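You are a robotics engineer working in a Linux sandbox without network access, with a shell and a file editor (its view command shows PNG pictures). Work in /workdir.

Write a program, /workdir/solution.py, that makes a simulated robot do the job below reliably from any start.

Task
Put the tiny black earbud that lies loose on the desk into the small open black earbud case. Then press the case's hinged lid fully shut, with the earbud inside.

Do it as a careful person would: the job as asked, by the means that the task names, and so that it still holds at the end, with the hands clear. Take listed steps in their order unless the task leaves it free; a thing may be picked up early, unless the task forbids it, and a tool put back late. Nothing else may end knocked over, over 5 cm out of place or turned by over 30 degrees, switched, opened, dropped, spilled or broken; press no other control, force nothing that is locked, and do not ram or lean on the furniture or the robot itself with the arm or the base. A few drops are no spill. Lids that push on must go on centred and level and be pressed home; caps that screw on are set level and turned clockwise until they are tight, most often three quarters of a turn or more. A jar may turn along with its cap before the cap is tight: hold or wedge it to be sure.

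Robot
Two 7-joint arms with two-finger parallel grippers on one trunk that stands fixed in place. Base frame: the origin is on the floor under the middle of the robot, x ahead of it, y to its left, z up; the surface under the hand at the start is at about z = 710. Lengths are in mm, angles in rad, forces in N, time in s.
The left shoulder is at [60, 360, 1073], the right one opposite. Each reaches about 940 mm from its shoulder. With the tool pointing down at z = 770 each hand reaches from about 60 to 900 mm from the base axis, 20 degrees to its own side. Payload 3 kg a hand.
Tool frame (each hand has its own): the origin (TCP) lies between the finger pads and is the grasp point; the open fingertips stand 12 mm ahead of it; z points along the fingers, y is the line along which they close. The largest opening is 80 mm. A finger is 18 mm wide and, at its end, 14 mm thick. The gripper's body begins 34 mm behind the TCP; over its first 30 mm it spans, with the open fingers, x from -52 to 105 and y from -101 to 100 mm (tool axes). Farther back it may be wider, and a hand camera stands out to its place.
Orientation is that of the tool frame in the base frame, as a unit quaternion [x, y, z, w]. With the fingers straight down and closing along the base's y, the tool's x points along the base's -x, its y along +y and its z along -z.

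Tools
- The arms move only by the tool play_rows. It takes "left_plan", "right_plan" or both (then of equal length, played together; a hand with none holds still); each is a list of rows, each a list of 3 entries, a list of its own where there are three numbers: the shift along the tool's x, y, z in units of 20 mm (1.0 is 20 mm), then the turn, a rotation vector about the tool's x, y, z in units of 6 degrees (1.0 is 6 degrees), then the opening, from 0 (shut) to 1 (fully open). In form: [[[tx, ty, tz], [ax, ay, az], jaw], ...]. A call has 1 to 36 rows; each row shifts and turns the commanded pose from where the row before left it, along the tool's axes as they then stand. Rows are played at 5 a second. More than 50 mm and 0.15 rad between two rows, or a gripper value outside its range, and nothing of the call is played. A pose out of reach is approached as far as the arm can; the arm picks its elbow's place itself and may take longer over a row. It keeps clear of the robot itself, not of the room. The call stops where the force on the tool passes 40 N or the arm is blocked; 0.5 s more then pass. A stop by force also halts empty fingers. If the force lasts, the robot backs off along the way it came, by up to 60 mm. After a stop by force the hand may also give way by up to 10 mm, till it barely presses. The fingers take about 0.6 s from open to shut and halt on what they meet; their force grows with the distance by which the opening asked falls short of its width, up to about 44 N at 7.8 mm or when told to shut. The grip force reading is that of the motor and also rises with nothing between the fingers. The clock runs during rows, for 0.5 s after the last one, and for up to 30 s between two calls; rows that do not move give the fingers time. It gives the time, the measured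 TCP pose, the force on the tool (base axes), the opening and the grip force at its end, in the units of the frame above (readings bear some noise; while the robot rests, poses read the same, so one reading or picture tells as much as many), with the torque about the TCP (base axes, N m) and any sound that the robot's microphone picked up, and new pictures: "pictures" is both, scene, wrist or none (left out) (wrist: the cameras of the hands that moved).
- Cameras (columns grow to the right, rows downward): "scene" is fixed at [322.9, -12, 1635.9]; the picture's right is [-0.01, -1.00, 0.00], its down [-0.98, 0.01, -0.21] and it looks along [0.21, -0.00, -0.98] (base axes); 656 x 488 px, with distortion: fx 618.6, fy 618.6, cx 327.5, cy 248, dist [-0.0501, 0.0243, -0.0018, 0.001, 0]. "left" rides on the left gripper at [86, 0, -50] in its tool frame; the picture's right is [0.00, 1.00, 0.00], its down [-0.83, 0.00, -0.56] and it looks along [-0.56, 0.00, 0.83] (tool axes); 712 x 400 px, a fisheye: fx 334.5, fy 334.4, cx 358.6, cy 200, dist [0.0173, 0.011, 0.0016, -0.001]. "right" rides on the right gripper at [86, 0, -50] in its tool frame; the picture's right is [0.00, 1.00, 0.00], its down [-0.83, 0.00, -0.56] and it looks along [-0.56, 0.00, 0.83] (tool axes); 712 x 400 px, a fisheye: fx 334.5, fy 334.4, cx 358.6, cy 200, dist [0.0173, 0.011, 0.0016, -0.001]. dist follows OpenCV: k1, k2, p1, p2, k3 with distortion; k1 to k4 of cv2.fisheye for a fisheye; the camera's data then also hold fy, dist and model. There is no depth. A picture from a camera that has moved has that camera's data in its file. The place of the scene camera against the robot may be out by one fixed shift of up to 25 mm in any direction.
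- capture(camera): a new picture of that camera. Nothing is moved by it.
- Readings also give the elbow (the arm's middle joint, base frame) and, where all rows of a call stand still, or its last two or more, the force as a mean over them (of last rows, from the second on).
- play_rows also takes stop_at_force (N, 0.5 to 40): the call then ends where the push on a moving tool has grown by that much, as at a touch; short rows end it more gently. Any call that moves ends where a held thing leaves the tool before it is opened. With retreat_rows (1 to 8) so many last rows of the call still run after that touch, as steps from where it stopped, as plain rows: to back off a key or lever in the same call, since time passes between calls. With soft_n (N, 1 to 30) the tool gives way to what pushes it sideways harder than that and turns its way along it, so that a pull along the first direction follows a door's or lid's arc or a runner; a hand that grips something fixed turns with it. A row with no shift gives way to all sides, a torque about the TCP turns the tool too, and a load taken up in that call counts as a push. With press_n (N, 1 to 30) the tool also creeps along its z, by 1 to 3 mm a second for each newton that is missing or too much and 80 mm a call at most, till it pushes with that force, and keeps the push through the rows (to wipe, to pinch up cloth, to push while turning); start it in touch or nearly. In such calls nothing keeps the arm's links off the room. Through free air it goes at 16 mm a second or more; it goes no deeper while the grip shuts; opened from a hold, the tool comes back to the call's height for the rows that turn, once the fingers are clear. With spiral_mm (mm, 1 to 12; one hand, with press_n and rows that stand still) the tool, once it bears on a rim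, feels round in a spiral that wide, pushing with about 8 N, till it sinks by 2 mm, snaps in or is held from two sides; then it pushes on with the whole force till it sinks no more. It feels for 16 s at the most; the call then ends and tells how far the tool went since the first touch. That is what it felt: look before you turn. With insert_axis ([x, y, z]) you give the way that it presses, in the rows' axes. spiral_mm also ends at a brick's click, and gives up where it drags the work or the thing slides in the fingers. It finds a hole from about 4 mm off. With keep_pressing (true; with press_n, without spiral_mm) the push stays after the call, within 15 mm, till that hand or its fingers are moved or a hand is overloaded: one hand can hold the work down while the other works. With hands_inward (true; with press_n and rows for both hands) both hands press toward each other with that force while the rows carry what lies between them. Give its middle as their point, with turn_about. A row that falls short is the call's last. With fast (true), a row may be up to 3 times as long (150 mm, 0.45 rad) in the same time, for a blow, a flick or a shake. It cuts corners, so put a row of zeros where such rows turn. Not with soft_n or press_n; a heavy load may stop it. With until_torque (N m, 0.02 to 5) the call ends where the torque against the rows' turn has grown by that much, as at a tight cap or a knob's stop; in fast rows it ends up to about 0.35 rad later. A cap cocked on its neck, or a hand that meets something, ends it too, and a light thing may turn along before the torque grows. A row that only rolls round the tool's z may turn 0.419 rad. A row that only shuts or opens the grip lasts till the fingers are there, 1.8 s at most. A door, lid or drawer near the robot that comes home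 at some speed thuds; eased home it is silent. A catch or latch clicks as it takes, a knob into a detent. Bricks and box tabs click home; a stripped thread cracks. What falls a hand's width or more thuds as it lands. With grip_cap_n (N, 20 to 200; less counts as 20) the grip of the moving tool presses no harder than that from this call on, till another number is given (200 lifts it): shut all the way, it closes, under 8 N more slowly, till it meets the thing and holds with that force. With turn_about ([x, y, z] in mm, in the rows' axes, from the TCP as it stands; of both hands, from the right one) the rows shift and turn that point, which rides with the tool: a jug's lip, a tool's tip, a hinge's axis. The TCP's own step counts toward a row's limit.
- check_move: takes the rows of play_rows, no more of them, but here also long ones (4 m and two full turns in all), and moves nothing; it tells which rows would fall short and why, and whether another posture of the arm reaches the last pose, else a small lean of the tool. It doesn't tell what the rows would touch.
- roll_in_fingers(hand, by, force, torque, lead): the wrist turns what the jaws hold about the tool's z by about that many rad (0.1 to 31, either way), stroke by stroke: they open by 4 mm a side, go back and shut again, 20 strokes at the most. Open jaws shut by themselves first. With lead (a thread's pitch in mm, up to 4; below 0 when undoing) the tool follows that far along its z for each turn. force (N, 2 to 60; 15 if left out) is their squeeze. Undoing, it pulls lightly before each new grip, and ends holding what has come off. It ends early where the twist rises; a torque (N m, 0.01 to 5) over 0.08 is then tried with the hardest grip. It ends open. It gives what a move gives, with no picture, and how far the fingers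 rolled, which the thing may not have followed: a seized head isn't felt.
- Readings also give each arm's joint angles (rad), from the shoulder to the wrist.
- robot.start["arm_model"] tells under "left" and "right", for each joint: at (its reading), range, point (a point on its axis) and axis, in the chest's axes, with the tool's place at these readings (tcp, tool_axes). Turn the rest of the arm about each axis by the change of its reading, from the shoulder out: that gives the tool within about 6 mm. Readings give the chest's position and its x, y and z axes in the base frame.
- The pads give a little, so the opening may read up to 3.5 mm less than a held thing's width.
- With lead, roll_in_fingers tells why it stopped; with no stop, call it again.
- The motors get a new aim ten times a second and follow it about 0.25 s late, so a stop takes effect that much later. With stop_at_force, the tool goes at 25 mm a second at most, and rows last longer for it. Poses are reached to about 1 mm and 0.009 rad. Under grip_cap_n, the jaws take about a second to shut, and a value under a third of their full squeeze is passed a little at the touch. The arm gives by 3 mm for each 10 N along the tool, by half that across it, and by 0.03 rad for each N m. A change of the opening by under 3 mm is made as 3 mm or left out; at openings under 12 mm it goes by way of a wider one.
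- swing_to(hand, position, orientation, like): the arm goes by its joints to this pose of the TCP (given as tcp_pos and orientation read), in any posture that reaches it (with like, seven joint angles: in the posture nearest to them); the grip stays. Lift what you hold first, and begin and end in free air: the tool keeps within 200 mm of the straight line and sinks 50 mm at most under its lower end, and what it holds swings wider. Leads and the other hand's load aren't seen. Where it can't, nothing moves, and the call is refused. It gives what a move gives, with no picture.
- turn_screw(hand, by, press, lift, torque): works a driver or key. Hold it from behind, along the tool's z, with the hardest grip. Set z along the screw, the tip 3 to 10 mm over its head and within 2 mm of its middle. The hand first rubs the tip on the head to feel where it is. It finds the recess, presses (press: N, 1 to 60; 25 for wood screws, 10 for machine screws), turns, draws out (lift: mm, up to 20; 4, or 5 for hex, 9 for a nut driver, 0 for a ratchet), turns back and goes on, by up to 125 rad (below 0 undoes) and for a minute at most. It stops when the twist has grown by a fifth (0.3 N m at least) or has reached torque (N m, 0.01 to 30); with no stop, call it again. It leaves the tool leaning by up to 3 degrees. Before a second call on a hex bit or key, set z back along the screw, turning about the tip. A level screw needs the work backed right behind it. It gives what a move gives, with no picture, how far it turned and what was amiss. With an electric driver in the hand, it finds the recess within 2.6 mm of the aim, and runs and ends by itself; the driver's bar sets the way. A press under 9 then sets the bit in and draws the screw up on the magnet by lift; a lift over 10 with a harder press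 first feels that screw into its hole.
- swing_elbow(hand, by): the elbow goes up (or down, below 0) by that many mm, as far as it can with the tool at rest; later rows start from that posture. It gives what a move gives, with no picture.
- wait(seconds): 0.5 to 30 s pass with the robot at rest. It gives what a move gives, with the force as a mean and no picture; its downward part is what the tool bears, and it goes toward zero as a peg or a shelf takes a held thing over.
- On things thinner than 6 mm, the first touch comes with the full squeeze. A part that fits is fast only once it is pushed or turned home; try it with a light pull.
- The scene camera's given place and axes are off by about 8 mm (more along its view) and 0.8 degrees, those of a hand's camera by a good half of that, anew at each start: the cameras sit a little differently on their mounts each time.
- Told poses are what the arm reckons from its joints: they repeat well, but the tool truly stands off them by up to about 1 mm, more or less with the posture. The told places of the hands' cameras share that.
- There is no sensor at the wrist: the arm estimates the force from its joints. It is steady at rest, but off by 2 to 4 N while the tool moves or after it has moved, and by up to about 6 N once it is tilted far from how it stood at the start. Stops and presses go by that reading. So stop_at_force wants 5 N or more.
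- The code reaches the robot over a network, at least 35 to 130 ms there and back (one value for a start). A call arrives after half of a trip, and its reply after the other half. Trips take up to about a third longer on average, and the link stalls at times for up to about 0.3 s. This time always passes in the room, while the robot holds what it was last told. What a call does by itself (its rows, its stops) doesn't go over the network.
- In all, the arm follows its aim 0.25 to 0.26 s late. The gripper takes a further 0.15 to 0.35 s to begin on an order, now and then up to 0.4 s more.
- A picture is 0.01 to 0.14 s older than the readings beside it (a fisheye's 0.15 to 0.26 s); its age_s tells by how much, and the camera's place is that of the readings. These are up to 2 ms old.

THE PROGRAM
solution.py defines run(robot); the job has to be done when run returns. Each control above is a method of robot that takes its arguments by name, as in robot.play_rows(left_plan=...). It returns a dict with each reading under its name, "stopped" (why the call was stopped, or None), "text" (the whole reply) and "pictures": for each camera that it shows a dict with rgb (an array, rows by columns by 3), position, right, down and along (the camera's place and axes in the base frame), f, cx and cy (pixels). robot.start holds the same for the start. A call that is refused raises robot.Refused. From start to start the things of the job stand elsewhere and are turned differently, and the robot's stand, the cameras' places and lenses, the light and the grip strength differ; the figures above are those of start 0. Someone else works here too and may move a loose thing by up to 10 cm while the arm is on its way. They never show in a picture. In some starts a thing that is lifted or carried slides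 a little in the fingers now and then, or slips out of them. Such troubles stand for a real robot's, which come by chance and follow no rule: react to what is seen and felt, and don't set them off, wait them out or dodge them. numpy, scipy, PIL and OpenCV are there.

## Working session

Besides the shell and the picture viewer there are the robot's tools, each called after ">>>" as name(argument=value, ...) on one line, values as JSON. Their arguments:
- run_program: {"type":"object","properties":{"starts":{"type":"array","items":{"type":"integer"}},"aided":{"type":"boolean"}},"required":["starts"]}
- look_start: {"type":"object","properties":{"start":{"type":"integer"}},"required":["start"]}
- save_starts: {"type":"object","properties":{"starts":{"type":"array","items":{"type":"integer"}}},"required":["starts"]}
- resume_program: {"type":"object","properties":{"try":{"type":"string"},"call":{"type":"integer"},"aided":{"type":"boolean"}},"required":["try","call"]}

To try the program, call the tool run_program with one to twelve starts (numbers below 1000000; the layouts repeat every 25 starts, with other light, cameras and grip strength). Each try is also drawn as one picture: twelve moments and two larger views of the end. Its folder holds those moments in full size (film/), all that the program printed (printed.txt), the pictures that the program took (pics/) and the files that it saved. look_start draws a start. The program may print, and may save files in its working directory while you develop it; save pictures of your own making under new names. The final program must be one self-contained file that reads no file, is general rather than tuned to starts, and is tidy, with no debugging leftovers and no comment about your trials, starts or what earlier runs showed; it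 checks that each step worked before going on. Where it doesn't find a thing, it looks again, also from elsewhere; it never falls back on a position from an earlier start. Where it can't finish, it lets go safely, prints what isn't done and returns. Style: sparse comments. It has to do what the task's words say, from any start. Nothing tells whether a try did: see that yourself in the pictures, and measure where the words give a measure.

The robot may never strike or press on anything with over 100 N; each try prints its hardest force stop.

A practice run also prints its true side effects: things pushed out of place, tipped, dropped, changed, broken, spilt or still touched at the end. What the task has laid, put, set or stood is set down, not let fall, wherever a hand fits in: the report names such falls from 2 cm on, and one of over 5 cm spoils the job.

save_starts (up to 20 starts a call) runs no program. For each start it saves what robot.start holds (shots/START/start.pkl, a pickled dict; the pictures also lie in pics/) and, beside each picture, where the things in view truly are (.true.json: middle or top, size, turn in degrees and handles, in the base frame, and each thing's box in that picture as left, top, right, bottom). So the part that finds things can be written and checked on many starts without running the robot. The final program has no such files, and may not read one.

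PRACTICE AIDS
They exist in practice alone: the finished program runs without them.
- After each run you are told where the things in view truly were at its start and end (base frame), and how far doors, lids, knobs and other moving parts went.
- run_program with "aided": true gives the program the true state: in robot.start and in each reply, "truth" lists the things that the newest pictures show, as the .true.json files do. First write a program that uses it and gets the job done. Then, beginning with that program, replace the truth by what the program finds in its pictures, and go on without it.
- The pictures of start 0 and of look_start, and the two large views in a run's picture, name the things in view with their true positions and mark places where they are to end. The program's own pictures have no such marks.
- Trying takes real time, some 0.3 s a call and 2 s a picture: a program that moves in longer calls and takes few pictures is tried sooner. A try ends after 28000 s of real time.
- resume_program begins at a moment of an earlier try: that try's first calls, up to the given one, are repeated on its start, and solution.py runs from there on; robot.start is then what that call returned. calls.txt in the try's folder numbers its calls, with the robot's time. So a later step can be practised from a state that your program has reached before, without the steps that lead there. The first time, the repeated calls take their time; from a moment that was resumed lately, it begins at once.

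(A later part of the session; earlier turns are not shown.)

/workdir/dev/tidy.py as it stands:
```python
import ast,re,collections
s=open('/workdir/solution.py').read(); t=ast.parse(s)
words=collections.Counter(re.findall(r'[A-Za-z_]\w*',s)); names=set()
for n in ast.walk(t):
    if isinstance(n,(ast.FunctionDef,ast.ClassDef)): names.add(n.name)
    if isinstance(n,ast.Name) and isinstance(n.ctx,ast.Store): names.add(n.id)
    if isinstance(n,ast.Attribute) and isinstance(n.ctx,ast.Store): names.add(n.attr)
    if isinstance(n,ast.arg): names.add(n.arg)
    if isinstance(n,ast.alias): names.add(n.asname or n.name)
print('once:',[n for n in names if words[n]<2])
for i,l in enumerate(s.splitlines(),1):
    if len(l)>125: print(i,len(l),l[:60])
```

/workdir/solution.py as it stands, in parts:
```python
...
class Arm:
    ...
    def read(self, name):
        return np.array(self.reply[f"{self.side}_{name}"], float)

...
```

```bash
cd /workdir/dev; cat > mcp.sh <<'E'
#!/bin/bash
seq $1 $2 | xargs -P 2 -I{} sh -c 'timeout 420 python mc.py {}, > mc_{}.out 2>&1 || echo "seed {} TIMEOUT" >> mc_{}.out'
E
chmod +x mcp.sh; timeout 1500 ./mcp.sh 2017 2060
```

```text
Still running in the background as job /tmp/bash_jobs.1000/d371b2cfab9c (pid 20664).
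```

```bash
cd /workdir/dev; pkill -f mc.py; cat mc_20*.out | awk '{print}' | cut -c1-95; grep -h -E "FAIL|TIMEOUT|Error" mc_20*.out | cut -c1-500
```

```text
seed 2017 [668. -64.] 120 | 17 ok room 13 j 0.14 q6 -0.20 rows 589 laden 110 z52 stray 0.33 t37
seed 2018 [538. 102.] 139 | 18 ok room 8 j 0.12 q6 -0.07 rows 461 laden 52 z45 stray 0.52 t73 d
seed 2019 [691.  98.] 81 | 19 ok room 14 j 0.35 q6 0.18 rows 478 laden 61 z141 stray 0.33 t63 d
seed 2020 [574. 126.] 178 | 20 ok room 4 j 0.22 q6 -0.04 rows 694 laden 57 z49 stray 0.70 t125 
seed 2021 [691.  10.] -40 | 21 ok room 4 j 0.12 q6 -0.28 rows 616 laden 24 z47 stray 0.70 t212 
seed 2022 [521. 111.] -73 | 22 ok room 16 j 0.21 q6 -0.24 rows 532 laden 42 z48 stray 0.70 t27 
seed 2023 [552.  47.] -101 | 23 ok room 9 j 0.26 q6 -0.29 rows 535 laden 115 z91 stray 0.00 t40
seed 2024 [553. -41.] -19 | 24 ok room 19 j 0.33 q6 0.18 rows 303 laden 31 z54 stray 0.75 t43 d
seed 2025 [520.  72.] 142 | 0 ok room 17 j 0.33 q6 -0.08 rows 360 laden 34 z55 stray 0.52 t21 d
seed 2026 [553. 184.] 77 | 1 ok room 4 j 0.14 q6 -0.09 rows 629 laden 34 z48 stray 0.70 t84 car
seed 2027 [593.  10.] 17 | 2 ok room 14 j 0.21 q6 -0.36 rows 438 laden 57 z47 stray 0.52 t19 gr
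seed 2028 [574.  56.] 174 | 3 ok room 10 j 0.34 q6 -0.04 rows 447 laden 33 z47 stray 0.70 t58 d
seed 2029 [518.  -7.] 172 | 4 ok room 12 j 0.31 q6 -0.27 rows 351 laden 31 z52 stray 0.52 t24 g
seed 2030 [556. -64.] 93 | 5 ok room 6 j 0.12 q6 -0.17 rows 576 laden 64 z50 stray 0.52 t62 dra
seed 2031 [476. 111.] 26 | 6 ok room 12 j 0.25 q6 -0.24 rows 344 laden 32 z47 stray 0.00 t23 gr
seed 2032 [530. -53.] -136 | 7 ok room 4 j 0.34 q6 0.09 rows 360 laden 46 z53 stray 0.00 t45 gr
seed 2033 [616. 112.] 146 | 8 ok room 8 j 0.33 q6 -0.25 rows 465 laden 60 z60 stray 0.70 t59 dr
seed 2034 [502. -34.] 168 | 9 ok room 17 j 0.35 q6 0.22 rows 373 laden 33 z47 stray 0.28 t27 gr
seed 2035 [518. 111.] -24 | 10 ok room 14 j 0.12 q6 -0.10 rows 523 laden 32 z47 stray 0.00 t51 
seed 2036 [591. 116.] -171 | 11 ok room 10 j 0.18 q6 -0.39 rows 462 laden 36 z77 stray 0.70 t78
seed 2037 [619.  13.] -127 | 12 ok room 17 j 0.13 q6 -0.45 rows 411 laden 31 z45 stray 0.00 t24
seed 2038 [644.   1.] -47 | 13 ok room 13 j 0.10 q6 -0.48 rows 381 laden 39 z50 stray 0.70 t22 
seed 2039 [595. -26.] -32 | 14 ok room 16 j 0.15 q6 -0.10 rows 335 laden 35 z48 stray 0.70 t28 
seed 2040 [477. 115.] -165 | 15 ok room 13 j 0.13 q6 -0.43 rows 439 laden 62 z50 stray 0.00 t59
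seed 2041 [607. 171.] -98 | 16 FAIL room 20 j 0.34 q6 0.56 rows 242 laden 0 z0 stray 1.98 t57 n
seed 2042 [538. -50.] 119 | 17 ok room 13 j 0.23 q6 -0.29 rows 450 laden 65 z60 stray 0.00 t33 
seed 2043 [520.  48.] 146 | 18 ok room 16 j 0.15 q6 -0.21 rows 455 laden 53 z53 stray 0.52 t78 
seed 2044 [559.  70.] 73 | 19 ok room 13 j 0.20 q6 -0.37 rows 533 laden 21 z47 stray 0.70 t57 d
seed 2045 [560.  41.] 180 | 20 ok room 11 j 0.34 q6 -0.04 rows 464 laden 45 z54 stray 0.70 t82 
seed 2046 [645. 129.] -45 | 21 ok room 6 j 0.34 q6 -0.12 rows 631 laden 34 z45 stray 0.70 t250 
seed 2047 [506. 132.] -72 | 22 ok room 14 j 0.28 q6 -0.27 rows 443 laden 35 z48 stray 0.63 t54 
seed 2048 [599.  -5.] -103 | 23 ok room 9 j 0.10 q6 -0.47 rows 426 laden 79 z51 stray 0.00 t55 
seed 2049 [591. -57.] 11 | 24 ok room 12 j 0.33 q6 0.24 rows 333 laden 37 z50 stray 0.00 t39 gr
seed 2050 [580.  38.] 152 | 0 ok room 19 j 0.26 q6 -0.19 rows 321 laden 24 z49 stray 0.31 t35 d
seed 2051 [533.  68.] 89 | 1 ok room 14 j 0.30 q6 -0.23 rows 422 laden 30 z49 stray 0.70 t63 dr
seed 2052 [604.  68.] 5 | 2 ok room 13 j 0.13 q6 -0.45 rows 554 laden 48 z49 stray 0.63 t42 dra
seed 2053 [491. -18.] 186 | 3 ok room 16 j 0.37 q6 -0.09 rows 362 laden 27 z48 stray 0.00 t28 g
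seed 2054 [535. -25.] 199 | 4 ok room 17 j 0.30 q6 -0.23 rows 332 laden 29 z48 stray 0.28 t25 g
seed 2055 [482. -26.] 112 | 5 ok room 5 j 0.34 q6 0.22 rows 523 laden 52 z47 stray 0.52 t32 gri
seed 2056 [539.  74.] 8 | 6 ok room 17 j 0.13 q6 -0.45 rows 313 laden 21 z48 stray 0.51 t31 dra
seed 2057 [668. -63.] -145 | 7 ok room 5 j 0.35 q6 0.17 rows 308 laden 29 z47 stray 0.72 t62 dr
seed 2058 [494.  37.] 137 | 8 ok room 9 j 0.20 q6 -0.14 rows 516 laden 27 z51 stray 0.70 t44 gr
seed 2059 [556.  94.] 146 | 9 FAIL room 16 j 0.37 q6 0.41 rows 203 laden 0 z0 stray 1.87 t139 n
seed 2060 [563.  21.] -34 | 10 ok room 11 j 0.23 q6 -0.35 rows 356 laden 22 z48 stray 0.70 t22 
seed 2041 [607. 171.] -98 | 16 FAIL room 20 j 0.34 q6 0.56 rows 242 laden 0 z0 stray 1.98 t57 no safe way to grip the earbud.
seed 2059 [556.  94.] 146 | 9 FAIL room 16 j 0.37 q6 0.41 rows 203 laden 0 z0 stray 1.87 t139 no safe way to grip the earbud.
```

```bash
cd /workdir; cmp solution.py solution_final_v12.py && echo same; wc -l solution.py; diff -r src_bak12 src | head -80; cat dev/build.sh
```

```text
same
1569 solution.py
diff -r src_bak12/d_plan.py src/d_plan.py
381,383c381,383
<     def regrips(self, home):
<         """Strokes that carry the case to the middle of the open, turned as it was at home, where most grips can be had."""
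<         bay = self.room.bay()
---
>     def regrips(self, home, homeward):
>         """Strokes that set the case down for another grip, turned as at home: in the middle of the open, or at its edge."""
>         bay = self.room.bay(sky=40) if homeward else self.room.bay()
386c386
<         miss = np.linalg.norm(goals[:, :3] - bay.mean(0), axis=1) + np.abs(twist) / 2
---
>         miss = np.linalg.norm(goals[:, :3] - (home[:3] if homeward else bay.mean(0)), axis=1) + np.abs(twist) / 2
diff -r src_bak12/e_job.py src/e_job.py
316,317c316,317
<             self.carry(*self.approach("put the case back", "case",
<                                       lambda planner: planner.regrips(self.home) or planner.rescues(self.home)))
---
>             self.carry(*self.approach("put the case back", "case", lambda planner:
>                                       planner.regrips(self.home, self.regrips % 2 == 0) or planner.rescues(self.home)))
#!/bin/bash
cd /workdir
case $1 in
 aided) cat src/a_geometry.py src/c_arm.py src/d_plan.py src/e_job.py dev/aided.py > solution.py;;
 rec) cat src/a_geometry.py src/b_vision.py src/c_arm.py src/d_plan.py src/e_job.py dev/rec.py > solution.py;;
 inject) cat src/a_geometry.py src/b_vision.py src/c_arm.py src/d_plan.py src/e_job.py dev/rec.py dev/inject.py > solution.py;;
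 final) cat src/a_geometry.py src/b_vision.py src/c_arm.py src/d_plan.py src/e_job.py > solution.py;;
esac
wc -l solution.py
```

```bash
cd /workdir; dev/build.sh final; cp solution.py solution_final_v13.py; cd dev; python tidy.py; cd ..; awk '{ if (length($0) > 124) print FILENAME": "FNR }' solution.py; python -c "import ast;ast.parse(open('solution.py').read())"; sed -n 295,325p src/e_job.py; sed -n 375,395p src/d_plan.py; grep -n "def bay" -A14 src/*.py
```

```text
1569 solution.py
once: ['run', 'data']
            (self.draw_over if self.case[4] > UPRIGHT else self.press)(stroke[0])
            self.arm.move(stroke[-1])
        finally:
            self.latched |= self.arm.clicked
        self.unsure.add("case")

    def close(self):
        try:
            self.shut()
        except OutOfReach:
            if self.case[4] < 85:
                raise
            self.pull(self.arm)

    def put_back(self):
        try:
            self.carry(*self.approach("put the case back", "case", lambda planner: planner.returns(self.home)))
        except OutOfReach:
            if self.regrips > 4:
                raise
            self.regrips += 1
            self.carry(*self.approach("put the case back", "case", lambda planner:
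                                      planner.regrips(self.home, self.regrips % 2 == 0) or planner.rescues(self.home)))

    def recover(self):
        """Let go of anything but a well held earbud, back out, and trust no place."""
        self.shaken, way_back, self.way_back = False, self.way_back, None
        self.arm.rest()
        width = self.arm.read("width")
        if self.arm.squeezing and (self.grip is None or width < 8):
            self.grip, self.hunch = None, 0.15 * (np.linalg.norm(self.arm.pose[:2] - self.case[:2]) < 45)
        shifts = shifts[spot.astype(int)]
        goals = home[:4] + np.c_[shifts, twist]
        miss = (np.linalg.norm(shifts, axis=1) / 11) ** 2 + (twist / 7) ** 2
        good = self.passable(np.array([np.broadcast_to(home[:4], goals.shape), goals]))
        return self.carries(goals[good], miss[good])

    def regrips(self, home, homeward):
        """Strokes that set the case down for another grip, turned as at home: in the middle of the open, or at its edge."""
        bay = self.room.bay(sky=40) if homeward else self.room.bay()
        spot, twist = combine(range(0, len(bay), 3), (0, -30, 30, -60, 60)).T
        goals = np.c_[bay[spot.astype(int)], home[3] + twist]
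        miss = np.linalg.norm(goals[:, :3] - (home[:3] if homeward else bay.mean(0)), axis=1) + np.abs(twist) / 2
        fresh = stray(goals, self.case) > 0.8
        return self.carries(goals[fresh], miss[fresh])

    def rescues(self, home):
        """Strokes that carry the case some way toward the open and toward how it stood at home."""
        def plight(places):
            astray = np.linalg.norm(places[:, :2] - home[:2], axis=1) + np.abs(wrap(places[:, 3] - home[3]))
            return self.room.from_bay(places) + astray / 2 + np.maximum(120 - self.bud_gap(places[:, :3]), 0) / 4

src/a_geometry.py:259:    def bay(self, sky=62):
src/a_geometry.py-260-        """Points of the bare desk with that much room above them."""
src/a_geometry.py-261-        points = to_world(combine(range(40, 180, 10), range(45, 200, 10), [0]), self.corner)
src/a_geometry.py-262-        return points[self.sky(points) > sky]
src/a_geometry.py-263-
src/a_geometry.py-264-    def from_bay(self, places):
src/a_geometry.py-265-        return spatial.KDTree(self.bay()).query(places[..., :3])[0]
src/a_geometry.py-266-
src/a_geometry.py-267-    def from_mat_edge(self, points):
src/a_geometry.py-268-        return np.abs(self.mat_gap(points * [1, 1, 0] + [0, 0, DESK - 200]))
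src/a_geometry.py-269-
src/a_geometry.py-270-    def level(self, points):
src/a_geometry.py-271-        return DESK + MAT * (self.mat_gap(points * [1, 1, 0] + [0, 0, DESK]) < 0)
src/a_geometry.py-272-
src/a_geometry.py-273-    def from_edge(self, points):
```

>>> run_program(starts=[866,877,871,855,857,860,862,864,868,873,891,900])

```text
start 866: the program ran to its end; ended at 208 s after 77 calls; force stops 0; side effects: none; picture: runs/067_start866/film.png
truly, at the start (base frame, mm): earbud middle [690.0, -16.0, 716.0], turned 174.0 degrees; earbud case middle [628.0, 112.0, 720.0], turned -113.0 degrees; earbud case lid middle [653.0, 101.0, 747.0], turned to 100.0 degrees (shut 0.0, open 100.0); microphone middle [664.0, 124.0, 860.0], turned to -0.0 degrees (shut -10.0, open 45.0); microphone mute button middle [671.0, 140.0, 893.0], slid to -0.0 (shut 0.0, open 2.0); left ctrl key middle [656.0, -296.0, 729.0], slid to -0.0 (shut 0.0, open 3.0); left shift key middle [675.0, -306.0, 730.0], slid to -0.0 (shut 0.0, open 3.0); caps key middle [694.0, -301.0, 731.0], slid to -0.0 (shut 0.0, open 3.0); tab key middle [713.0, -298.0, 732.0], slid to -0.0 (shut 0.0, open 3.0); sys key middle [656.0, -320.0, 729.0], slid to -0.0 (shut 0.0, open 3.0); microphone arm middle [685.0, 246.0, 813.0], turned to 0.0 degrees (shut -50.0, open 15.0); tick key middle [732.0, -294.0, 733.0], slid to -0.0 (shut 0.0, open 3.0); esc key middle [751.0, -294.0, 734.0], slid to -0.0 (shut 0.0, open 3.0); a key middle [694.0, -327.0, 731.0], slid to -0.0 (shut 0.0, open 3.0); z key middle [675.0, -336.0, 730.0], slid to -0.0 (shut 0.0, open 3.0); q key middle [713.0, -322.0, 732.0], slid to -0.0 (shut 0.0, open 3.0)
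truly, at the end (base frame, mm): earbud middle [591.0, 99.0, 720.0], turned 44.0 degrees; earbud case middle [594.0, 112.0, 720.0], turned -135.0 degrees; earbud case lid middle [594.0, 112.0, 736.0], turned to -0.0 degrees (shut 0.0, open 100.0); aluminium wrist rest middle [593.0, -440.0, 722.0], turned -90.0 degrees; space key middle [656.0, -415.0, 729.0], slid to -0.0 (shut 0.0, open 3.0); right alt key middle [656.0, -484.0, 729.0], slid to -0.0 (shut 0.0, open 3.0); microphone arm middle [685.0, 246.0, 813.0], turned to 0.0 degrees (shut -50.0, open 15.0); fn key middle [656.0, -503.0, 729.0], slid to -0.0 (shut 0.0, open 3.0); right ctrl key middle [656.0, -522.0, 729.0], slid to -0.0 (shut 0.0, open 3.0)
truly, parts that move: earbud case lid turns from 0 (shut) to 100 (open) degrees: 100 at the start, -0 to 100 on the way, -0 at the end; microphone turns from -10 (shut) to 45 (open) degrees: -0 at the start, -0 to -0 on the way, -0 at the end; microphone mute button slides from 0 (shut) to 2 (open) mm: -0 at the start, -0 to -0 on the way, -0 at the end; left ctrl key slides from 0 (shut) to 3 (open) mm: -0 at the start, -0 to -0 on the way, -0 at the end; left shift key slides from 0 (shut) to 3 (open) mm: -0 at the start, -0 to -0 on the way, -0 at the end; caps key slides from 0 (shut) to 3 (open) mm: -0 at the start, -0 to -0 on the way, -0 at the end; tab key slides from 0 (shut) to 3 (open) mm: -0 at the start, -0 to -0 on the way, -0 at the end; sys key slides from 0 (shut) to 3 (open) mm: -0 at the start, -0 to -0 on the way, -0 at the end
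Done: the earbud is in the case and the lid is shut.

start 877: the program ran to its end; ended at 278 s after 111 calls; force stops 0; side effects: none; picture: runs/067_start877/film.png
truly, at the start (base frame, mm): earbud middle [449.0, 42.0, 716.0], turned 146.0 degrees; earbud case middle [613.0, -41.0, 720.0], turned 7.0 degrees; earbud case lid middle [610.0, -14.0, 747.0], turned to 100.0 degrees (shut 0.0, open 100.0); microphone forearm middle [606.0, 190.0, 884.0], turned to -0.0 degrees (shut -40.0, open 60.0); microphone mute button middle [521.0, 91.0, 893.0], slid to -0.0 (shut 0.0, open 2.0); microphone arm middle [535.0, 196.0, 813.0], turned to 0.0 degrees (shut -50.0, open 15.0); microphone middle [514.0, 74.0, 860.0], turned to -0.0 degrees (shut -10.0, open 45.0); headset middle [600.0, 335.0, 801.0], turned -90.0 degrees; brown phone middle [757.0, -209.0, 828.0], turned 1.0 degrees; small monitor middle [778.0, -468.0, 846.0], turned to -0.0 degrees (shut 0.0, open 20.0); esc key middle [601.0, -343.0, 734.0], slid to -0.0 (shut 0.0, open 3.0); function one key middle [601.0, -362.0, 734.0], slid to -0.0 (shut 0.0, open 3.0); tick key middle [582.0, -343.0, 733.0], slid to -0.0 (shut 0.0, open 3.0); one key middle [582.0, -362.0, 733.0], slid to -0.0 (shut 0.0, open 3.0); function two key middle [601.0, -381.0, 734.0], slid to -0.0 (shut 0.0, open 3.0); tab key middle [563.0, -348.0, 732.0], slid to -0.0 (shut 0.0, open 3.0)
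truly, at the end (base frame, mm): earbud middle [596.0, -54.0, 720.0], turned -83.0 degrees; earbud case middle [594.0, -55.0, 720.0], turned 4.0 degrees; earbud case lid middle [594.0, -55.0, 736.0], turned to -0.0 degrees (shut 0.0, open 100.0); aluminium wrist rest middle [443.0, -490.0, 722.0], turned -90.0 degrees; space key middle [506.0, -465.0, 729.0], slid to -0.0 (shut 0.0, open 3.0); left alt key middle [506.0, -393.0, 729.0], slid to -0.0 (shut 0.0, open 3.0); v key middle [525.0, -443.0, 730.0], slid to -0.0 (shut 0.0, open 3.0); c key middle [525.0, -424.0, 730.0], slid to -0.0 (shut 0.0, open 3.0); b key middle [525.0, -462.0, 730.0], slid to -0.0 (shut 0.0, open 3.0); sys key middle [506.0, -370.0, 729.0], slid to -0.0 (shut 0.0, open 3.0); x key middle [525.0, -405.0, 730.0], slid to -0.0 (shut 0.0, open 3.0); n key middle [525.0, -481.0, 730.0], slid to -0.0 (shut 0.0, open 3.0); z key middle [525.0, -386.0, 730.0], slid to -0.0 (shut 0.0, open 3.0); m key middle [525.0, -500.0, 730.0], slid to -0.0 (shut 0.0, open 3.0); left ctrl key middle [506.0, -346.0, 729.0], slid to -0.0 (shut 0.0, open 3.0); right alt key middle [506.0, -533.0, 729.0], slid to -0.0 (shut 0.0, open 3.0)
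truly, parts that move: earbud case lid turns from 0 (shut) to 100 (open) degrees: 100 at the start, -0 to 100 on the way, -0 at the end; microphone forearm turns from -40 (shut) to 60 (open) degrees: -0 at the start, -0 to -0 on the way, -0 at the end; microphone mute button slides from 0 (shut) to 2 (open) mm: -0 at the start, -0 to -0 on the way, -0 at the end; microphone arm turns from -50 (shut) to 15 (open) degrees: 0 at the start, 0 to 0 on the way, 0 at the end; microphone turns from -10 (shut) to 45 (open) degrees: -0 at the start, -0 to -0 on the way, -0 at the end; small monitor turns from 0 (shut) to 20 (open) degrees: -0 at the start, -0 to -0 on the way, -0 at the end; esc key slides from 0 (shut) to 3 (open) mm: -0 at the start, -0 to -0 on the way, -0 at the end; function one key slides from 0 (shut) to 3 (open) mm: -0 at the start, -0 to -0 on the way, -0 at the end
Trying again: the arm stopped: stopped in row 4 (right hand): the force on the tool changed by as much as was asked; the commanded pose now lies on the row's line, as far along as the tool got.
Done: the earbud is in the case and the lid is shut.

start 871: the program ran to its end; ended at 398 s after 114 calls; force stops 0; side effects: none; picture: runs/067_start871/film.png
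truly, at the start (base frame, mm): earbud middle [363.0, -70.0, 716.0], turned 152.0 degrees; earbud case middle [487.0, 107.0, 720.0], turned -45.0 degrees; earbud case lid middle [506.0, 126.0, 747.0], turned to 100.0 degrees (shut 0.0, open 100.0); brown phone middle [607.0, -159.0, 828.0], turned 1.0 degrees; microphone forearm middle [456.0, 240.0, 884.0], turned to -0.0 degrees (shut -40.0, open 60.0); steel tumbler middle [561.0, 6.0, 796.0], turned -90.0 degrees; headset middle [450.0, 385.0, 801.0], turned -90.0 degrees; microphone arm middle [385.0, 246.0, 813.0], turned to 0.0 degrees (shut -50.0, open 15.0); microphone mute button middle [371.0, 140.0, 893.0], slid to -0.0 (shut 0.0, open 2.0); esc key middle [451.0, -294.0, 734.0], slid to -0.0 (shut 0.0, open 3.0); tick key middle [432.0, -294.0, 733.0], slid to -0.0 (shut 0.0, open 3.0); function one key middle [451.0, -313.0, 734.0], slid to -0.0 (shut 0.0, open 3.0); lantern dial middle [772.0, 199.0, 848.0], turned to 120.0 degrees (shut 0.0, open 180.0); tab key middle [413.0, -298.0, 732.0], slid to -0.0 (shut 0.0, open 3.0); one key middle [432.0, -313.0, 733.0], slid to -0.0 (shut 0.0, open 3.0); microphone middle [364.0, 124.0, 860.0], turned to -0.0 degrees (shut -10.0, open 45.0)
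truly, at the end (base frame, mm): earbud case middle [456.0, 93.0, 720.0], turned -65.0 degrees; earbud case lid middle [456.0, 93.0, 736.0], turned to -0.0 degrees (shut 0.0, open 100.0); microphone forearm middle [456.0, 240.0, 884.0], turned to -0.0 degrees (shut -40.0, open 60.0); headset middle [450.0, 385.0, 801.0], turned -90.0 degrees; microphone arm middle [385.0, 246.0, 813.0], turned to 0.0 degrees (shut -50.0, open 15.0); small monitor middle [628.0, -418.0, 846.0], turned to -0.0 degrees (shut 0.0, open 20.0); u key middle [413.0, -436.0, 732.0], slid to -0.0 (shut 0.0, open 3.0); j key middle [394.0, -441.0, 731.0], slid to -0.0 (shut 0.0, open 3.0); i key middle [413.0, -455.0, 732.0], slid to -0.0 (shut 0.0, open 3.0); h key middle [394.0, -422.0, 731.0], slid to -0.0 (shut 0.0, open 3.0); y key middle [413.0, -417.0, 732.0], slid to -0.0 (shut 0.0, open 3.0); k key middle [394.0, -460.0, 731.0], slid to -0.0 (shut 0.0, open 3.0); eight key middle [432.0, -446.0, 733.0], slid to -0.0 (shut 0.0, open 3.0); seven key middle [432.0, -427.0, 733.0], slid to -0.0 (shut 0.0, open 3.0); n key middle [375.0, -431.0, 730.0], slid to -0.0 (shut 0.0, open 3.0); m key middle [375.0, -450.0, 730.0], slid to -0.0 (shut 0.0, open 3.0)
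truly, parts that move: earbud case lid turns from 0 (shut) to 100 (open) degrees: 100 at the start, -0 to 100 on the way, -0 at the end; microphone forearm turns from -40 (shut) to 60 (open) degrees: -0 at the start, -0 to -0 on the way, -0 at the end; microphone arm turns from -50 (shut) to 15 (open) degrees: 0 at the start, 0 to 0 on the way, 0 at the end; microphone mute button slides from 0 (shut) to 2 (open) mm: -0 at the start, -0 to -0 on the way, -0 at the end; esc key slides from 0 (shut) to 3 (open) mm: -0 at the start, -0 to -0 on the way, -0 at the end; tick key slides from 0 (shut) to 3 (open) mm: -0 at the start, -0 to -0 on the way, -0 at the end; function one key slides from 0 (shut) to 3 (open) mm: -0 at the start, -0 to -0 on the way, -0 at the end; lantern dial turns from 0 (shut) to 180 (open) degrees: 120 at the start, 120 to 120 on the way, 120 at the end
Done: the earbud is in the case and the lid is shut.

start 855: the program ran to its end; ended at 365 s after 145 calls; force stops 0; side effects: none; picture: runs/067_start855/film.png
truly, at the start (base frame, mm): earbud middle [822.0, 67.0, 716.0], turned -27.0 degrees; earbud case middle [846.0, -5.0, 720.0], turned 106.0 degrees; earbud case lid middle [820.0, -13.0, 747.0], turned to 100.0 degrees (shut 0.0, open 100.0); microphone mute button middle [871.0, 141.0, 893.0], slid to -0.0 (shut 0.0, open 2.0); microphone middle [864.0, 124.0, 860.0], turned to -0.0 degrees (shut -10.0, open 45.0); microphone arm middle [885.0, 246.0, 813.0], turned to 0.0 degrees (shut -50.0, open 15.0); left ctrl key middle [856.0, -296.0, 729.0], slid to -0.0 (shut 0.0, open 3.0); sys key middle [856.0, -320.0, 729.0], slid to -0.0 (shut 0.0, open 3.0); left alt key middle [856.0, -343.0, 729.0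], slid to -0.0 (shut 0.0, open 3.0); aluminium wrist rest middle [793.0, -440.0, 722.0], turned -90.0 degrees; left shift key middle [875.0, -305.0, 730.0], slid to -0.0 (shut 0.0, open 3.0); microphone forearm middle [956.0, 240.0, 884.0], turned to -0.0 degrees (shut -40.0, open 60.0); z key middle [875.0, -336.0, 730.0], slid to -0.0 (shut 0.0, open 3.0); x key middle [875.0, -355.0, 730.0], slid to -0.0 (shut 0.0, open 3.0); c key middle [875.0, -374.0, 730.0], slid to -0.0 (shut 0.0, open 3.0); caps key middle [894.0, -301.0, 731.0], slid to -0.0 (shut 0.0, open 3.0)
truly, at the end (base frame, mm): earbud case middle [825.0, 9.0, 720.0], turned 106.0 degrees; earbud case lid middle [825.0, 9.0, 736.0], turned to -0.0 degrees (shut 0.0, open 100.0)
truly, parts that move: earbud case lid turns from 0 (shut) to 100 (open) degrees: 100 at the start, -0 to 100 on the way, -0 at the end; microphone mute button slides from 0 (shut) to 2 (open) mm: -0 at the start, -0 to -0 on the way, -0 at the end; microphone turns from -10 (shut) to 45 (open) degrees: -0 at the start, -0 to -0 on the way, -0 at the end; microphone arm turns from -50 (shut) to 15 (open) degrees: 0 at the start, 0 to 0 on the way, 0 at the end; left ctrl key slides from 0 (shut) to 3 (open) mm: -0 at the start, -0 to -0 on the way, -0 at the end; sys key slides from 0 (shut) to 3 (open) mm: -0 at the start, -0 to -0 on the way, -0 at the end; left alt key slides from 0 (shut) to 3 (open) mm: -0 at the start, -0 to -0 on the way, -0 at the end; left shift key slides from 0 (shut) to 3 (open) mm: -0 at the start, -0 to -0 on the way, -0 at the end
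Trying again: the finger did not meet the lid.
Trying again: the case is not seen where it was.
Done: the earbud is in the case and the lid is shut.

start 857: the program ran to its end; ended at 172 s after 56 calls; force stops 0; side effects: none; picture: runs/067_start857/film.png
truly, at the start (base frame, mm): earbud middle [683.0, 115.0, 716.0], turned -28.0 degrees; earbud case middle [608.0, 5.0, 720.0], turned -133.0 degrees; earbud case lid middle [628.0, -14.0, 747.0], turned to 100.0 degrees (shut 0.0, open 100.0); microphone mute button middle [571.0, 190.0, 893.0], slid to -0.0 (shut 0.0, open 2.0); microphone middle [564.0, 174.0, 860.0], turned to -0.0 degrees (shut -10.0, open 45.0); microphone forearm middle [656.0, 290.0, 884.0], turned to -0.0 degrees (shut -40.0, open 60.0); microphone arm middle [585.0, 296.0, 813.0], turned to 0.0 degrees (shut -50.0, open 15.0); small monitor middle [828.0, -368.0, 846.0], turned to -0.0 degrees (shut 0.0, open 20.0); function one key middle [651.0, -263.0, 734.0], slid to -0.0 (shut 0.0, open 3.0); one key middle [632.0, -263.0, 733.0], slid to -0.0 (shut 0.0, open 3.0); function two key middle [651.0, -282.0, 734.0], slid to -0.0 (shut 0.0, open 3.0); two key middle [632.0, -282.0, 733.0], slid to -0.0 (shut 0.0, open 3.0); esc key middle [651.0, -244.0, 734.0], slid to -0.0 (shut 0.0, open 3.0); tick key middle [632.0, -244.0, 733.0], slid to -0.0 (shut 0.0, open 3.0); q key middle [613.0, -272.0, 732.0], slid to -0.0 (shut 0.0, open 3.0); function three key middle [651.0, -301.0, 734.0], slid to -0.0 (shut 0.0, open 3.0)
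truly, at the end (base frame, mm): earbud case middle [609.0, 4.0, 720.0], turned -132.0 degrees; earbud case lid middle [609.0, 4.0, 736.0], turned to -0.0 degrees (shut 0.0, open 100.0); microphone arm middle [585.0, 296.0, 813.0], turned to 0.0 degrees (shut -50.0, open 15.0); microphone mute button middle [571.0, 190.0, 893.0], slid to -0.0 (shut 0.0, open 2.0); microphone forearm middle [656.0, 290.0, 884.0], turned to -0.0 degrees (shut -40.0, open 60.0); aluminium wrist rest middle [493.0, -390.0, 722.0], turned -90.0 degrees; microphone middle [564.0, 174.0, 860.0], turned to -0.0 degrees (shut -10.0, open 45.0); right alt key middle [556.0, -434.0, 729.0], slid to -0.0 (shut 0.0, open 3.0); fn key middle [556.0, -453.0, 729.0], slid to -0.0 (shut 0.0, open 3.0); right ctrl key middle [556.0, -472.0, 729.0], slid to -0.0 (shut 0.0, open 3.0); left key middle [556.0, -491.0, 729.0], slid to -0.0 (shut 0.0, open 3.0); down key middle [556.0, -510.0, 729.0], slid to -0.0 (shut 0.0, open 3.0); space key middle [556.0, -365.0, 729.0], slid to -0.0 (shut 0.0, open 3.0); dot key middle [575.0, -438.0, 730.0], slid to -0.0 (shut 0.0, open 3.0); slash key middle [575.0, -457.0, 730.0], slid to -0.0 (shut 0.0, open 3.0); comma key middle [575.0, -419.0, 730.0], slid to -0.0 (shut 0.0, open 3.0)
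truly, parts that move: earbud case lid turns from 0 (shut) to 100 (open) degrees: 100 at the start, -0 to 100 on the way, -0 at the end; microphone mute button slides from 0 (shut) to 2 (open) mm: -0 at the start, -0 to -0 on the way, -0 at the end; microphone turns from -10 (shut) to 45 (open) degrees: -0 at the start, -0 to -0 on the way, -0 at the end; microphone forearm turns from -40 (shut) to 60 (open) degrees: -0 at the start, -0 to -0 on the way, -0 at the end; microphone arm turns from -50 (shut) to 15 (open) degrees: 0 at the start, 0 to 0 on the way, 0 at the end; small monitor turns from 0 (shut) to 20 (open) degrees: -0 at the start, -0 to -0 on the way, -0 at the end; function one key slides from 0 (shut) to 3 (open) mm: -0 at the start, -0 to -0 on the way, -0 at the end; one key slides from 0 (shut) to 3 (open) mm: -0 at the start, -0 to -0 on the way, -0 at the end
Done: the earbud is in the case and the lid is shut.

start 860: the program ran to its end; ended at 149 s after 57 calls; force stops 0; side effects: none; picture: runs/067_start860/film.png
truly, at the start (base frame, mm): earbud middle [515.0, -61.0, 716.0], turned -140.0 degrees; earbud case middle [425.0, 32.0, 720.0], turned -34.0 degrees; earbud case lid middle [440.0, 54.0, 747.0], turned to 100.0 degrees (shut 0.0, open 100.0); microphone forearm middle [606.0, 240.0, 884.0], turned to -0.0 degrees (shut -40.0, open 60.0); microphone mute button middle [521.0, 140.0, 893.0], slid to -0.0 (shut 0.0, open 2.0); microphone arm middle [535.0, 246.0, 813.0], turned to 0.0 degrees (shut -50.0, open 15.0); small monitor middle [778.0, -418.0, 846.0], turned to -0.0 degrees (shut 0.0, open 20.0); microphone middle [514.0, 124.0, 860.0], turned to -0.0 degrees (shut -10.0, open 45.0);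 brown phone middle [757.0, -159.0, 828.0], turned 1.0 degrees; headset middle [600.0, 385.0, 801.0], turned -90.0 degrees; function one key middle [601.0, -313.0, 734.0], slid to -0.0 (shut 0.0, open 3.0); esc key middle [601.0, -294.0, 734.0], slid to -0.0 (shut 0.0, open 3.0); function two key middle [601.0, -332.0, 734.0], slid to -0.0 (shut 0.0, open 3.0); one key middle [582.0, -313.0, 733.0], slid to -0.0 (shut 0.0, open 3.0); function three key middle [601.0, -351.0, 734.0], slid to -0.0 (shut 0.0, open 3.0); tick key middle [582.0, -294.0, 733.0], slid to -0.0 (shut 0.0, open 3.0)
truly, at the end (base frame, mm): earbud middle [434.0, 47.0, 720.0], turned 140.0 degrees; earbud case middle [430.0, 41.0, 720.0], turned -40.0 degrees; earbud case lid middle [430.0, 41.0, 736.0], turned to -0.0 degrees (shut 0.0, open 100.0); microphone forearm middle [606.0, 240.0, 884.0], turned to -0.0 degrees (shut -40.0, open 60.0); microphone arm middle [535.0, 246.0, 813.0], turned to 0.0 degrees (shut -50.0, open 15.0); aluminium wrist rest middle [443.0, -440.0, 722.0], turned -90.0 degrees; space key middle [506.0, -415.0, 729.0], slid to -0.0 (shut 0.0, open 3.0); right alt key middle [506.0, -484.0, 729.0], slid to -0.0 (shut 0.0, open 3.0); headset middle [600.0, 385.0, 801.0], turned -90.0 degrees; fn key middle [506.0, -503.0, 729.0], slid to -0.0 (shut 0.0, open 3.0); n key middle [525.0, -431.0, 730.0], slid to -0.0 (shut 0.0, open 3.0); m key middle [525.0, -450.0, 730.0], slid to -0.0 (shut 0.0, open 3.0); microphone mute button middle [521.0, 140.0, 893.0], slid to -0.0 (shut 0.0, open 2.0); b key middle [525.0, -412.0, 730.0], slid to -0.0 (shut 0.0, open 3.0); comma key middle [525.0, -469.0, 730.0], slid to -0.0 (shut 0.0, open 3.0); v key middle [525.0, -393.0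, 730.0], slid to -0.0 (shut 0.0, open 3.0)
truly, parts that move: earbud case lid turns from 0 (shut) to 100 (open) degrees: 100 at the start, -0 to 100 on the way, -0 at the end; microphone forearm turns from -40 (shut) to 60 (open) degrees: -0 at the start, -0 to -0 on the way, -0 at the end; microphone mute button slides from 0 (shut) to 2 (open) mm: -0 at the start, -0 to -0 on the way, -0 at the end; microphone arm turns from -50 (shut) to 15 (open) degrees: 0 at the start, 0 to 0 on the way, 0 at the end; small monitor turns from 0 (shut) to 20 (open) degrees: -0 at the start, -0 to -0 on the way, -0 at the end; microphone turns from -10 (shut) to 45 (open) degrees: -0 at the start, -0 to -0 on the way, -0 at the end; function one key slides from 0 (shut) to 3 (open) mm: -0 at the start, -0 to -0 on the way, -0 at the end; esc key slides from 0 (shut) to 3 (open) mm: -0 at the start, -0 to -0 on the way, -0 at the end
Done: the earbud is in the case and the lid is shut.

start 862: the program ran to its end; ended at 135 s after 54 calls; force stops 0; side effects: none; picture: runs/067_start862/film.png
truly, at the start (base frame, mm): earbud middle [407.0, -101.0, 716.0], turned -37.0 degrees; earbud case middle [514.0, -100.0, 720.0], turned -105.0 degrees; earbud case lid middle [540.0, -107.0, 747.0], turned to 100.0 degrees (shut 0.0, open 100.0); microphone mute button middle [521.0, 90.0, 893.0], slid to -0.0 (shut 0.0, open 2.0); microphone forearm middle [606.0, 190.0, 884.0], turned to -0.0 degrees (shut -40.0, open 60.0); microphone middle [514.0, 74.0, 860.0], turned to -0.0 degrees (shut -10.0, open 45.0); microphone arm middle [535.0, 196.0, 813.0], turned to 0.0 degrees (shut -50.0, open 15.0); small monitor middle [778.0, -468.0, 846.0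], turned to -0.0 degrees (shut 0.0, open 20.0); function two key middle [601.0, -382.0, 734.0], slid to -0.0 (shut 0.0, open 3.0); two key middle [582.0, -382.0, 733.0], slid to -0.0 (shut 0.0, open 3.0); function three key middle [601.0, -401.0, 734.0], slid to -0.0 (shut 0.0, open 3.0); three key middle [582.0, -401.0, 733.0], slid to -0.0 (shut 0.0, open 3.0); function one key middle [601.0, -363.0, 734.0], slid to -0.0 (shut 0.0, open 3.0); one key middle [582.0, -363.0, 733.0], slid to -0.0 (shut 0.0, open 3.0); w key middle [563.0, -391.0, 732.0], slid to -0.0 (shut 0.0, open 3.0); q key middle [563.0, -372.0, 732.0], slid to -0.0 (shut 0.0, open 3.0)
truly, at the end (base frame, mm): earbud middle [521.0, -101.0, 720.0], turned -122.0 degrees; earbud case middle [521.0, -101.0, 720.0], turned -111.0 degrees; earbud case lid middle [521.0, -101.0, 736.0], turned to -0.0 degrees (shut 0.0, open 100.0); aluminium wrist rest middle [443.0, -490.0, 722.0], turned -90.0 degrees; space key middle [506.0, -465.0, 729.0], slid to -0.0 (shut 0.0, open 3.0); left alt key middle [506.0, -393.0, 729.0], slid to -0.0 (shut 0.0, open 3.0); v key middle [525.0, -443.0, 730.0], slid to -0.0 (shut 0.0, open 3.0); c key middle [525.0, -424.0, 730.0], slid to -0.0 (shut 0.0, open 3.0); b key middle [525.0, -462.0, 730.0], slid to -0.0 (shut 0.0, open 3.0); sys key middle [506.0, -370.0, 729.0], slid to -0.0 (shut 0.0, open 3.0); x key middle [525.0, -405.0, 730.0], slid to -0.0 (shut 0.0, open 3.0); n key middle [525.0, -481.0, 730.0], slid to -0.0 (shut 0.0, open 3.0); z key middle [525.0, -386.0, 730.0], slid to -0.0 (shut 0.0, open 3.0); m key middle [525.0, -500.0, 730.0], slid to -0.0 (shut 0.0, open 3.0); left ctrl key middle [506.0, -346.0, 729.0], slid to -0.0 (shut 0.0, open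 3.0); right alt key middle [506.0, -534.0, 729.0], slid to -0.0 (shut 0.0, open 3.0)
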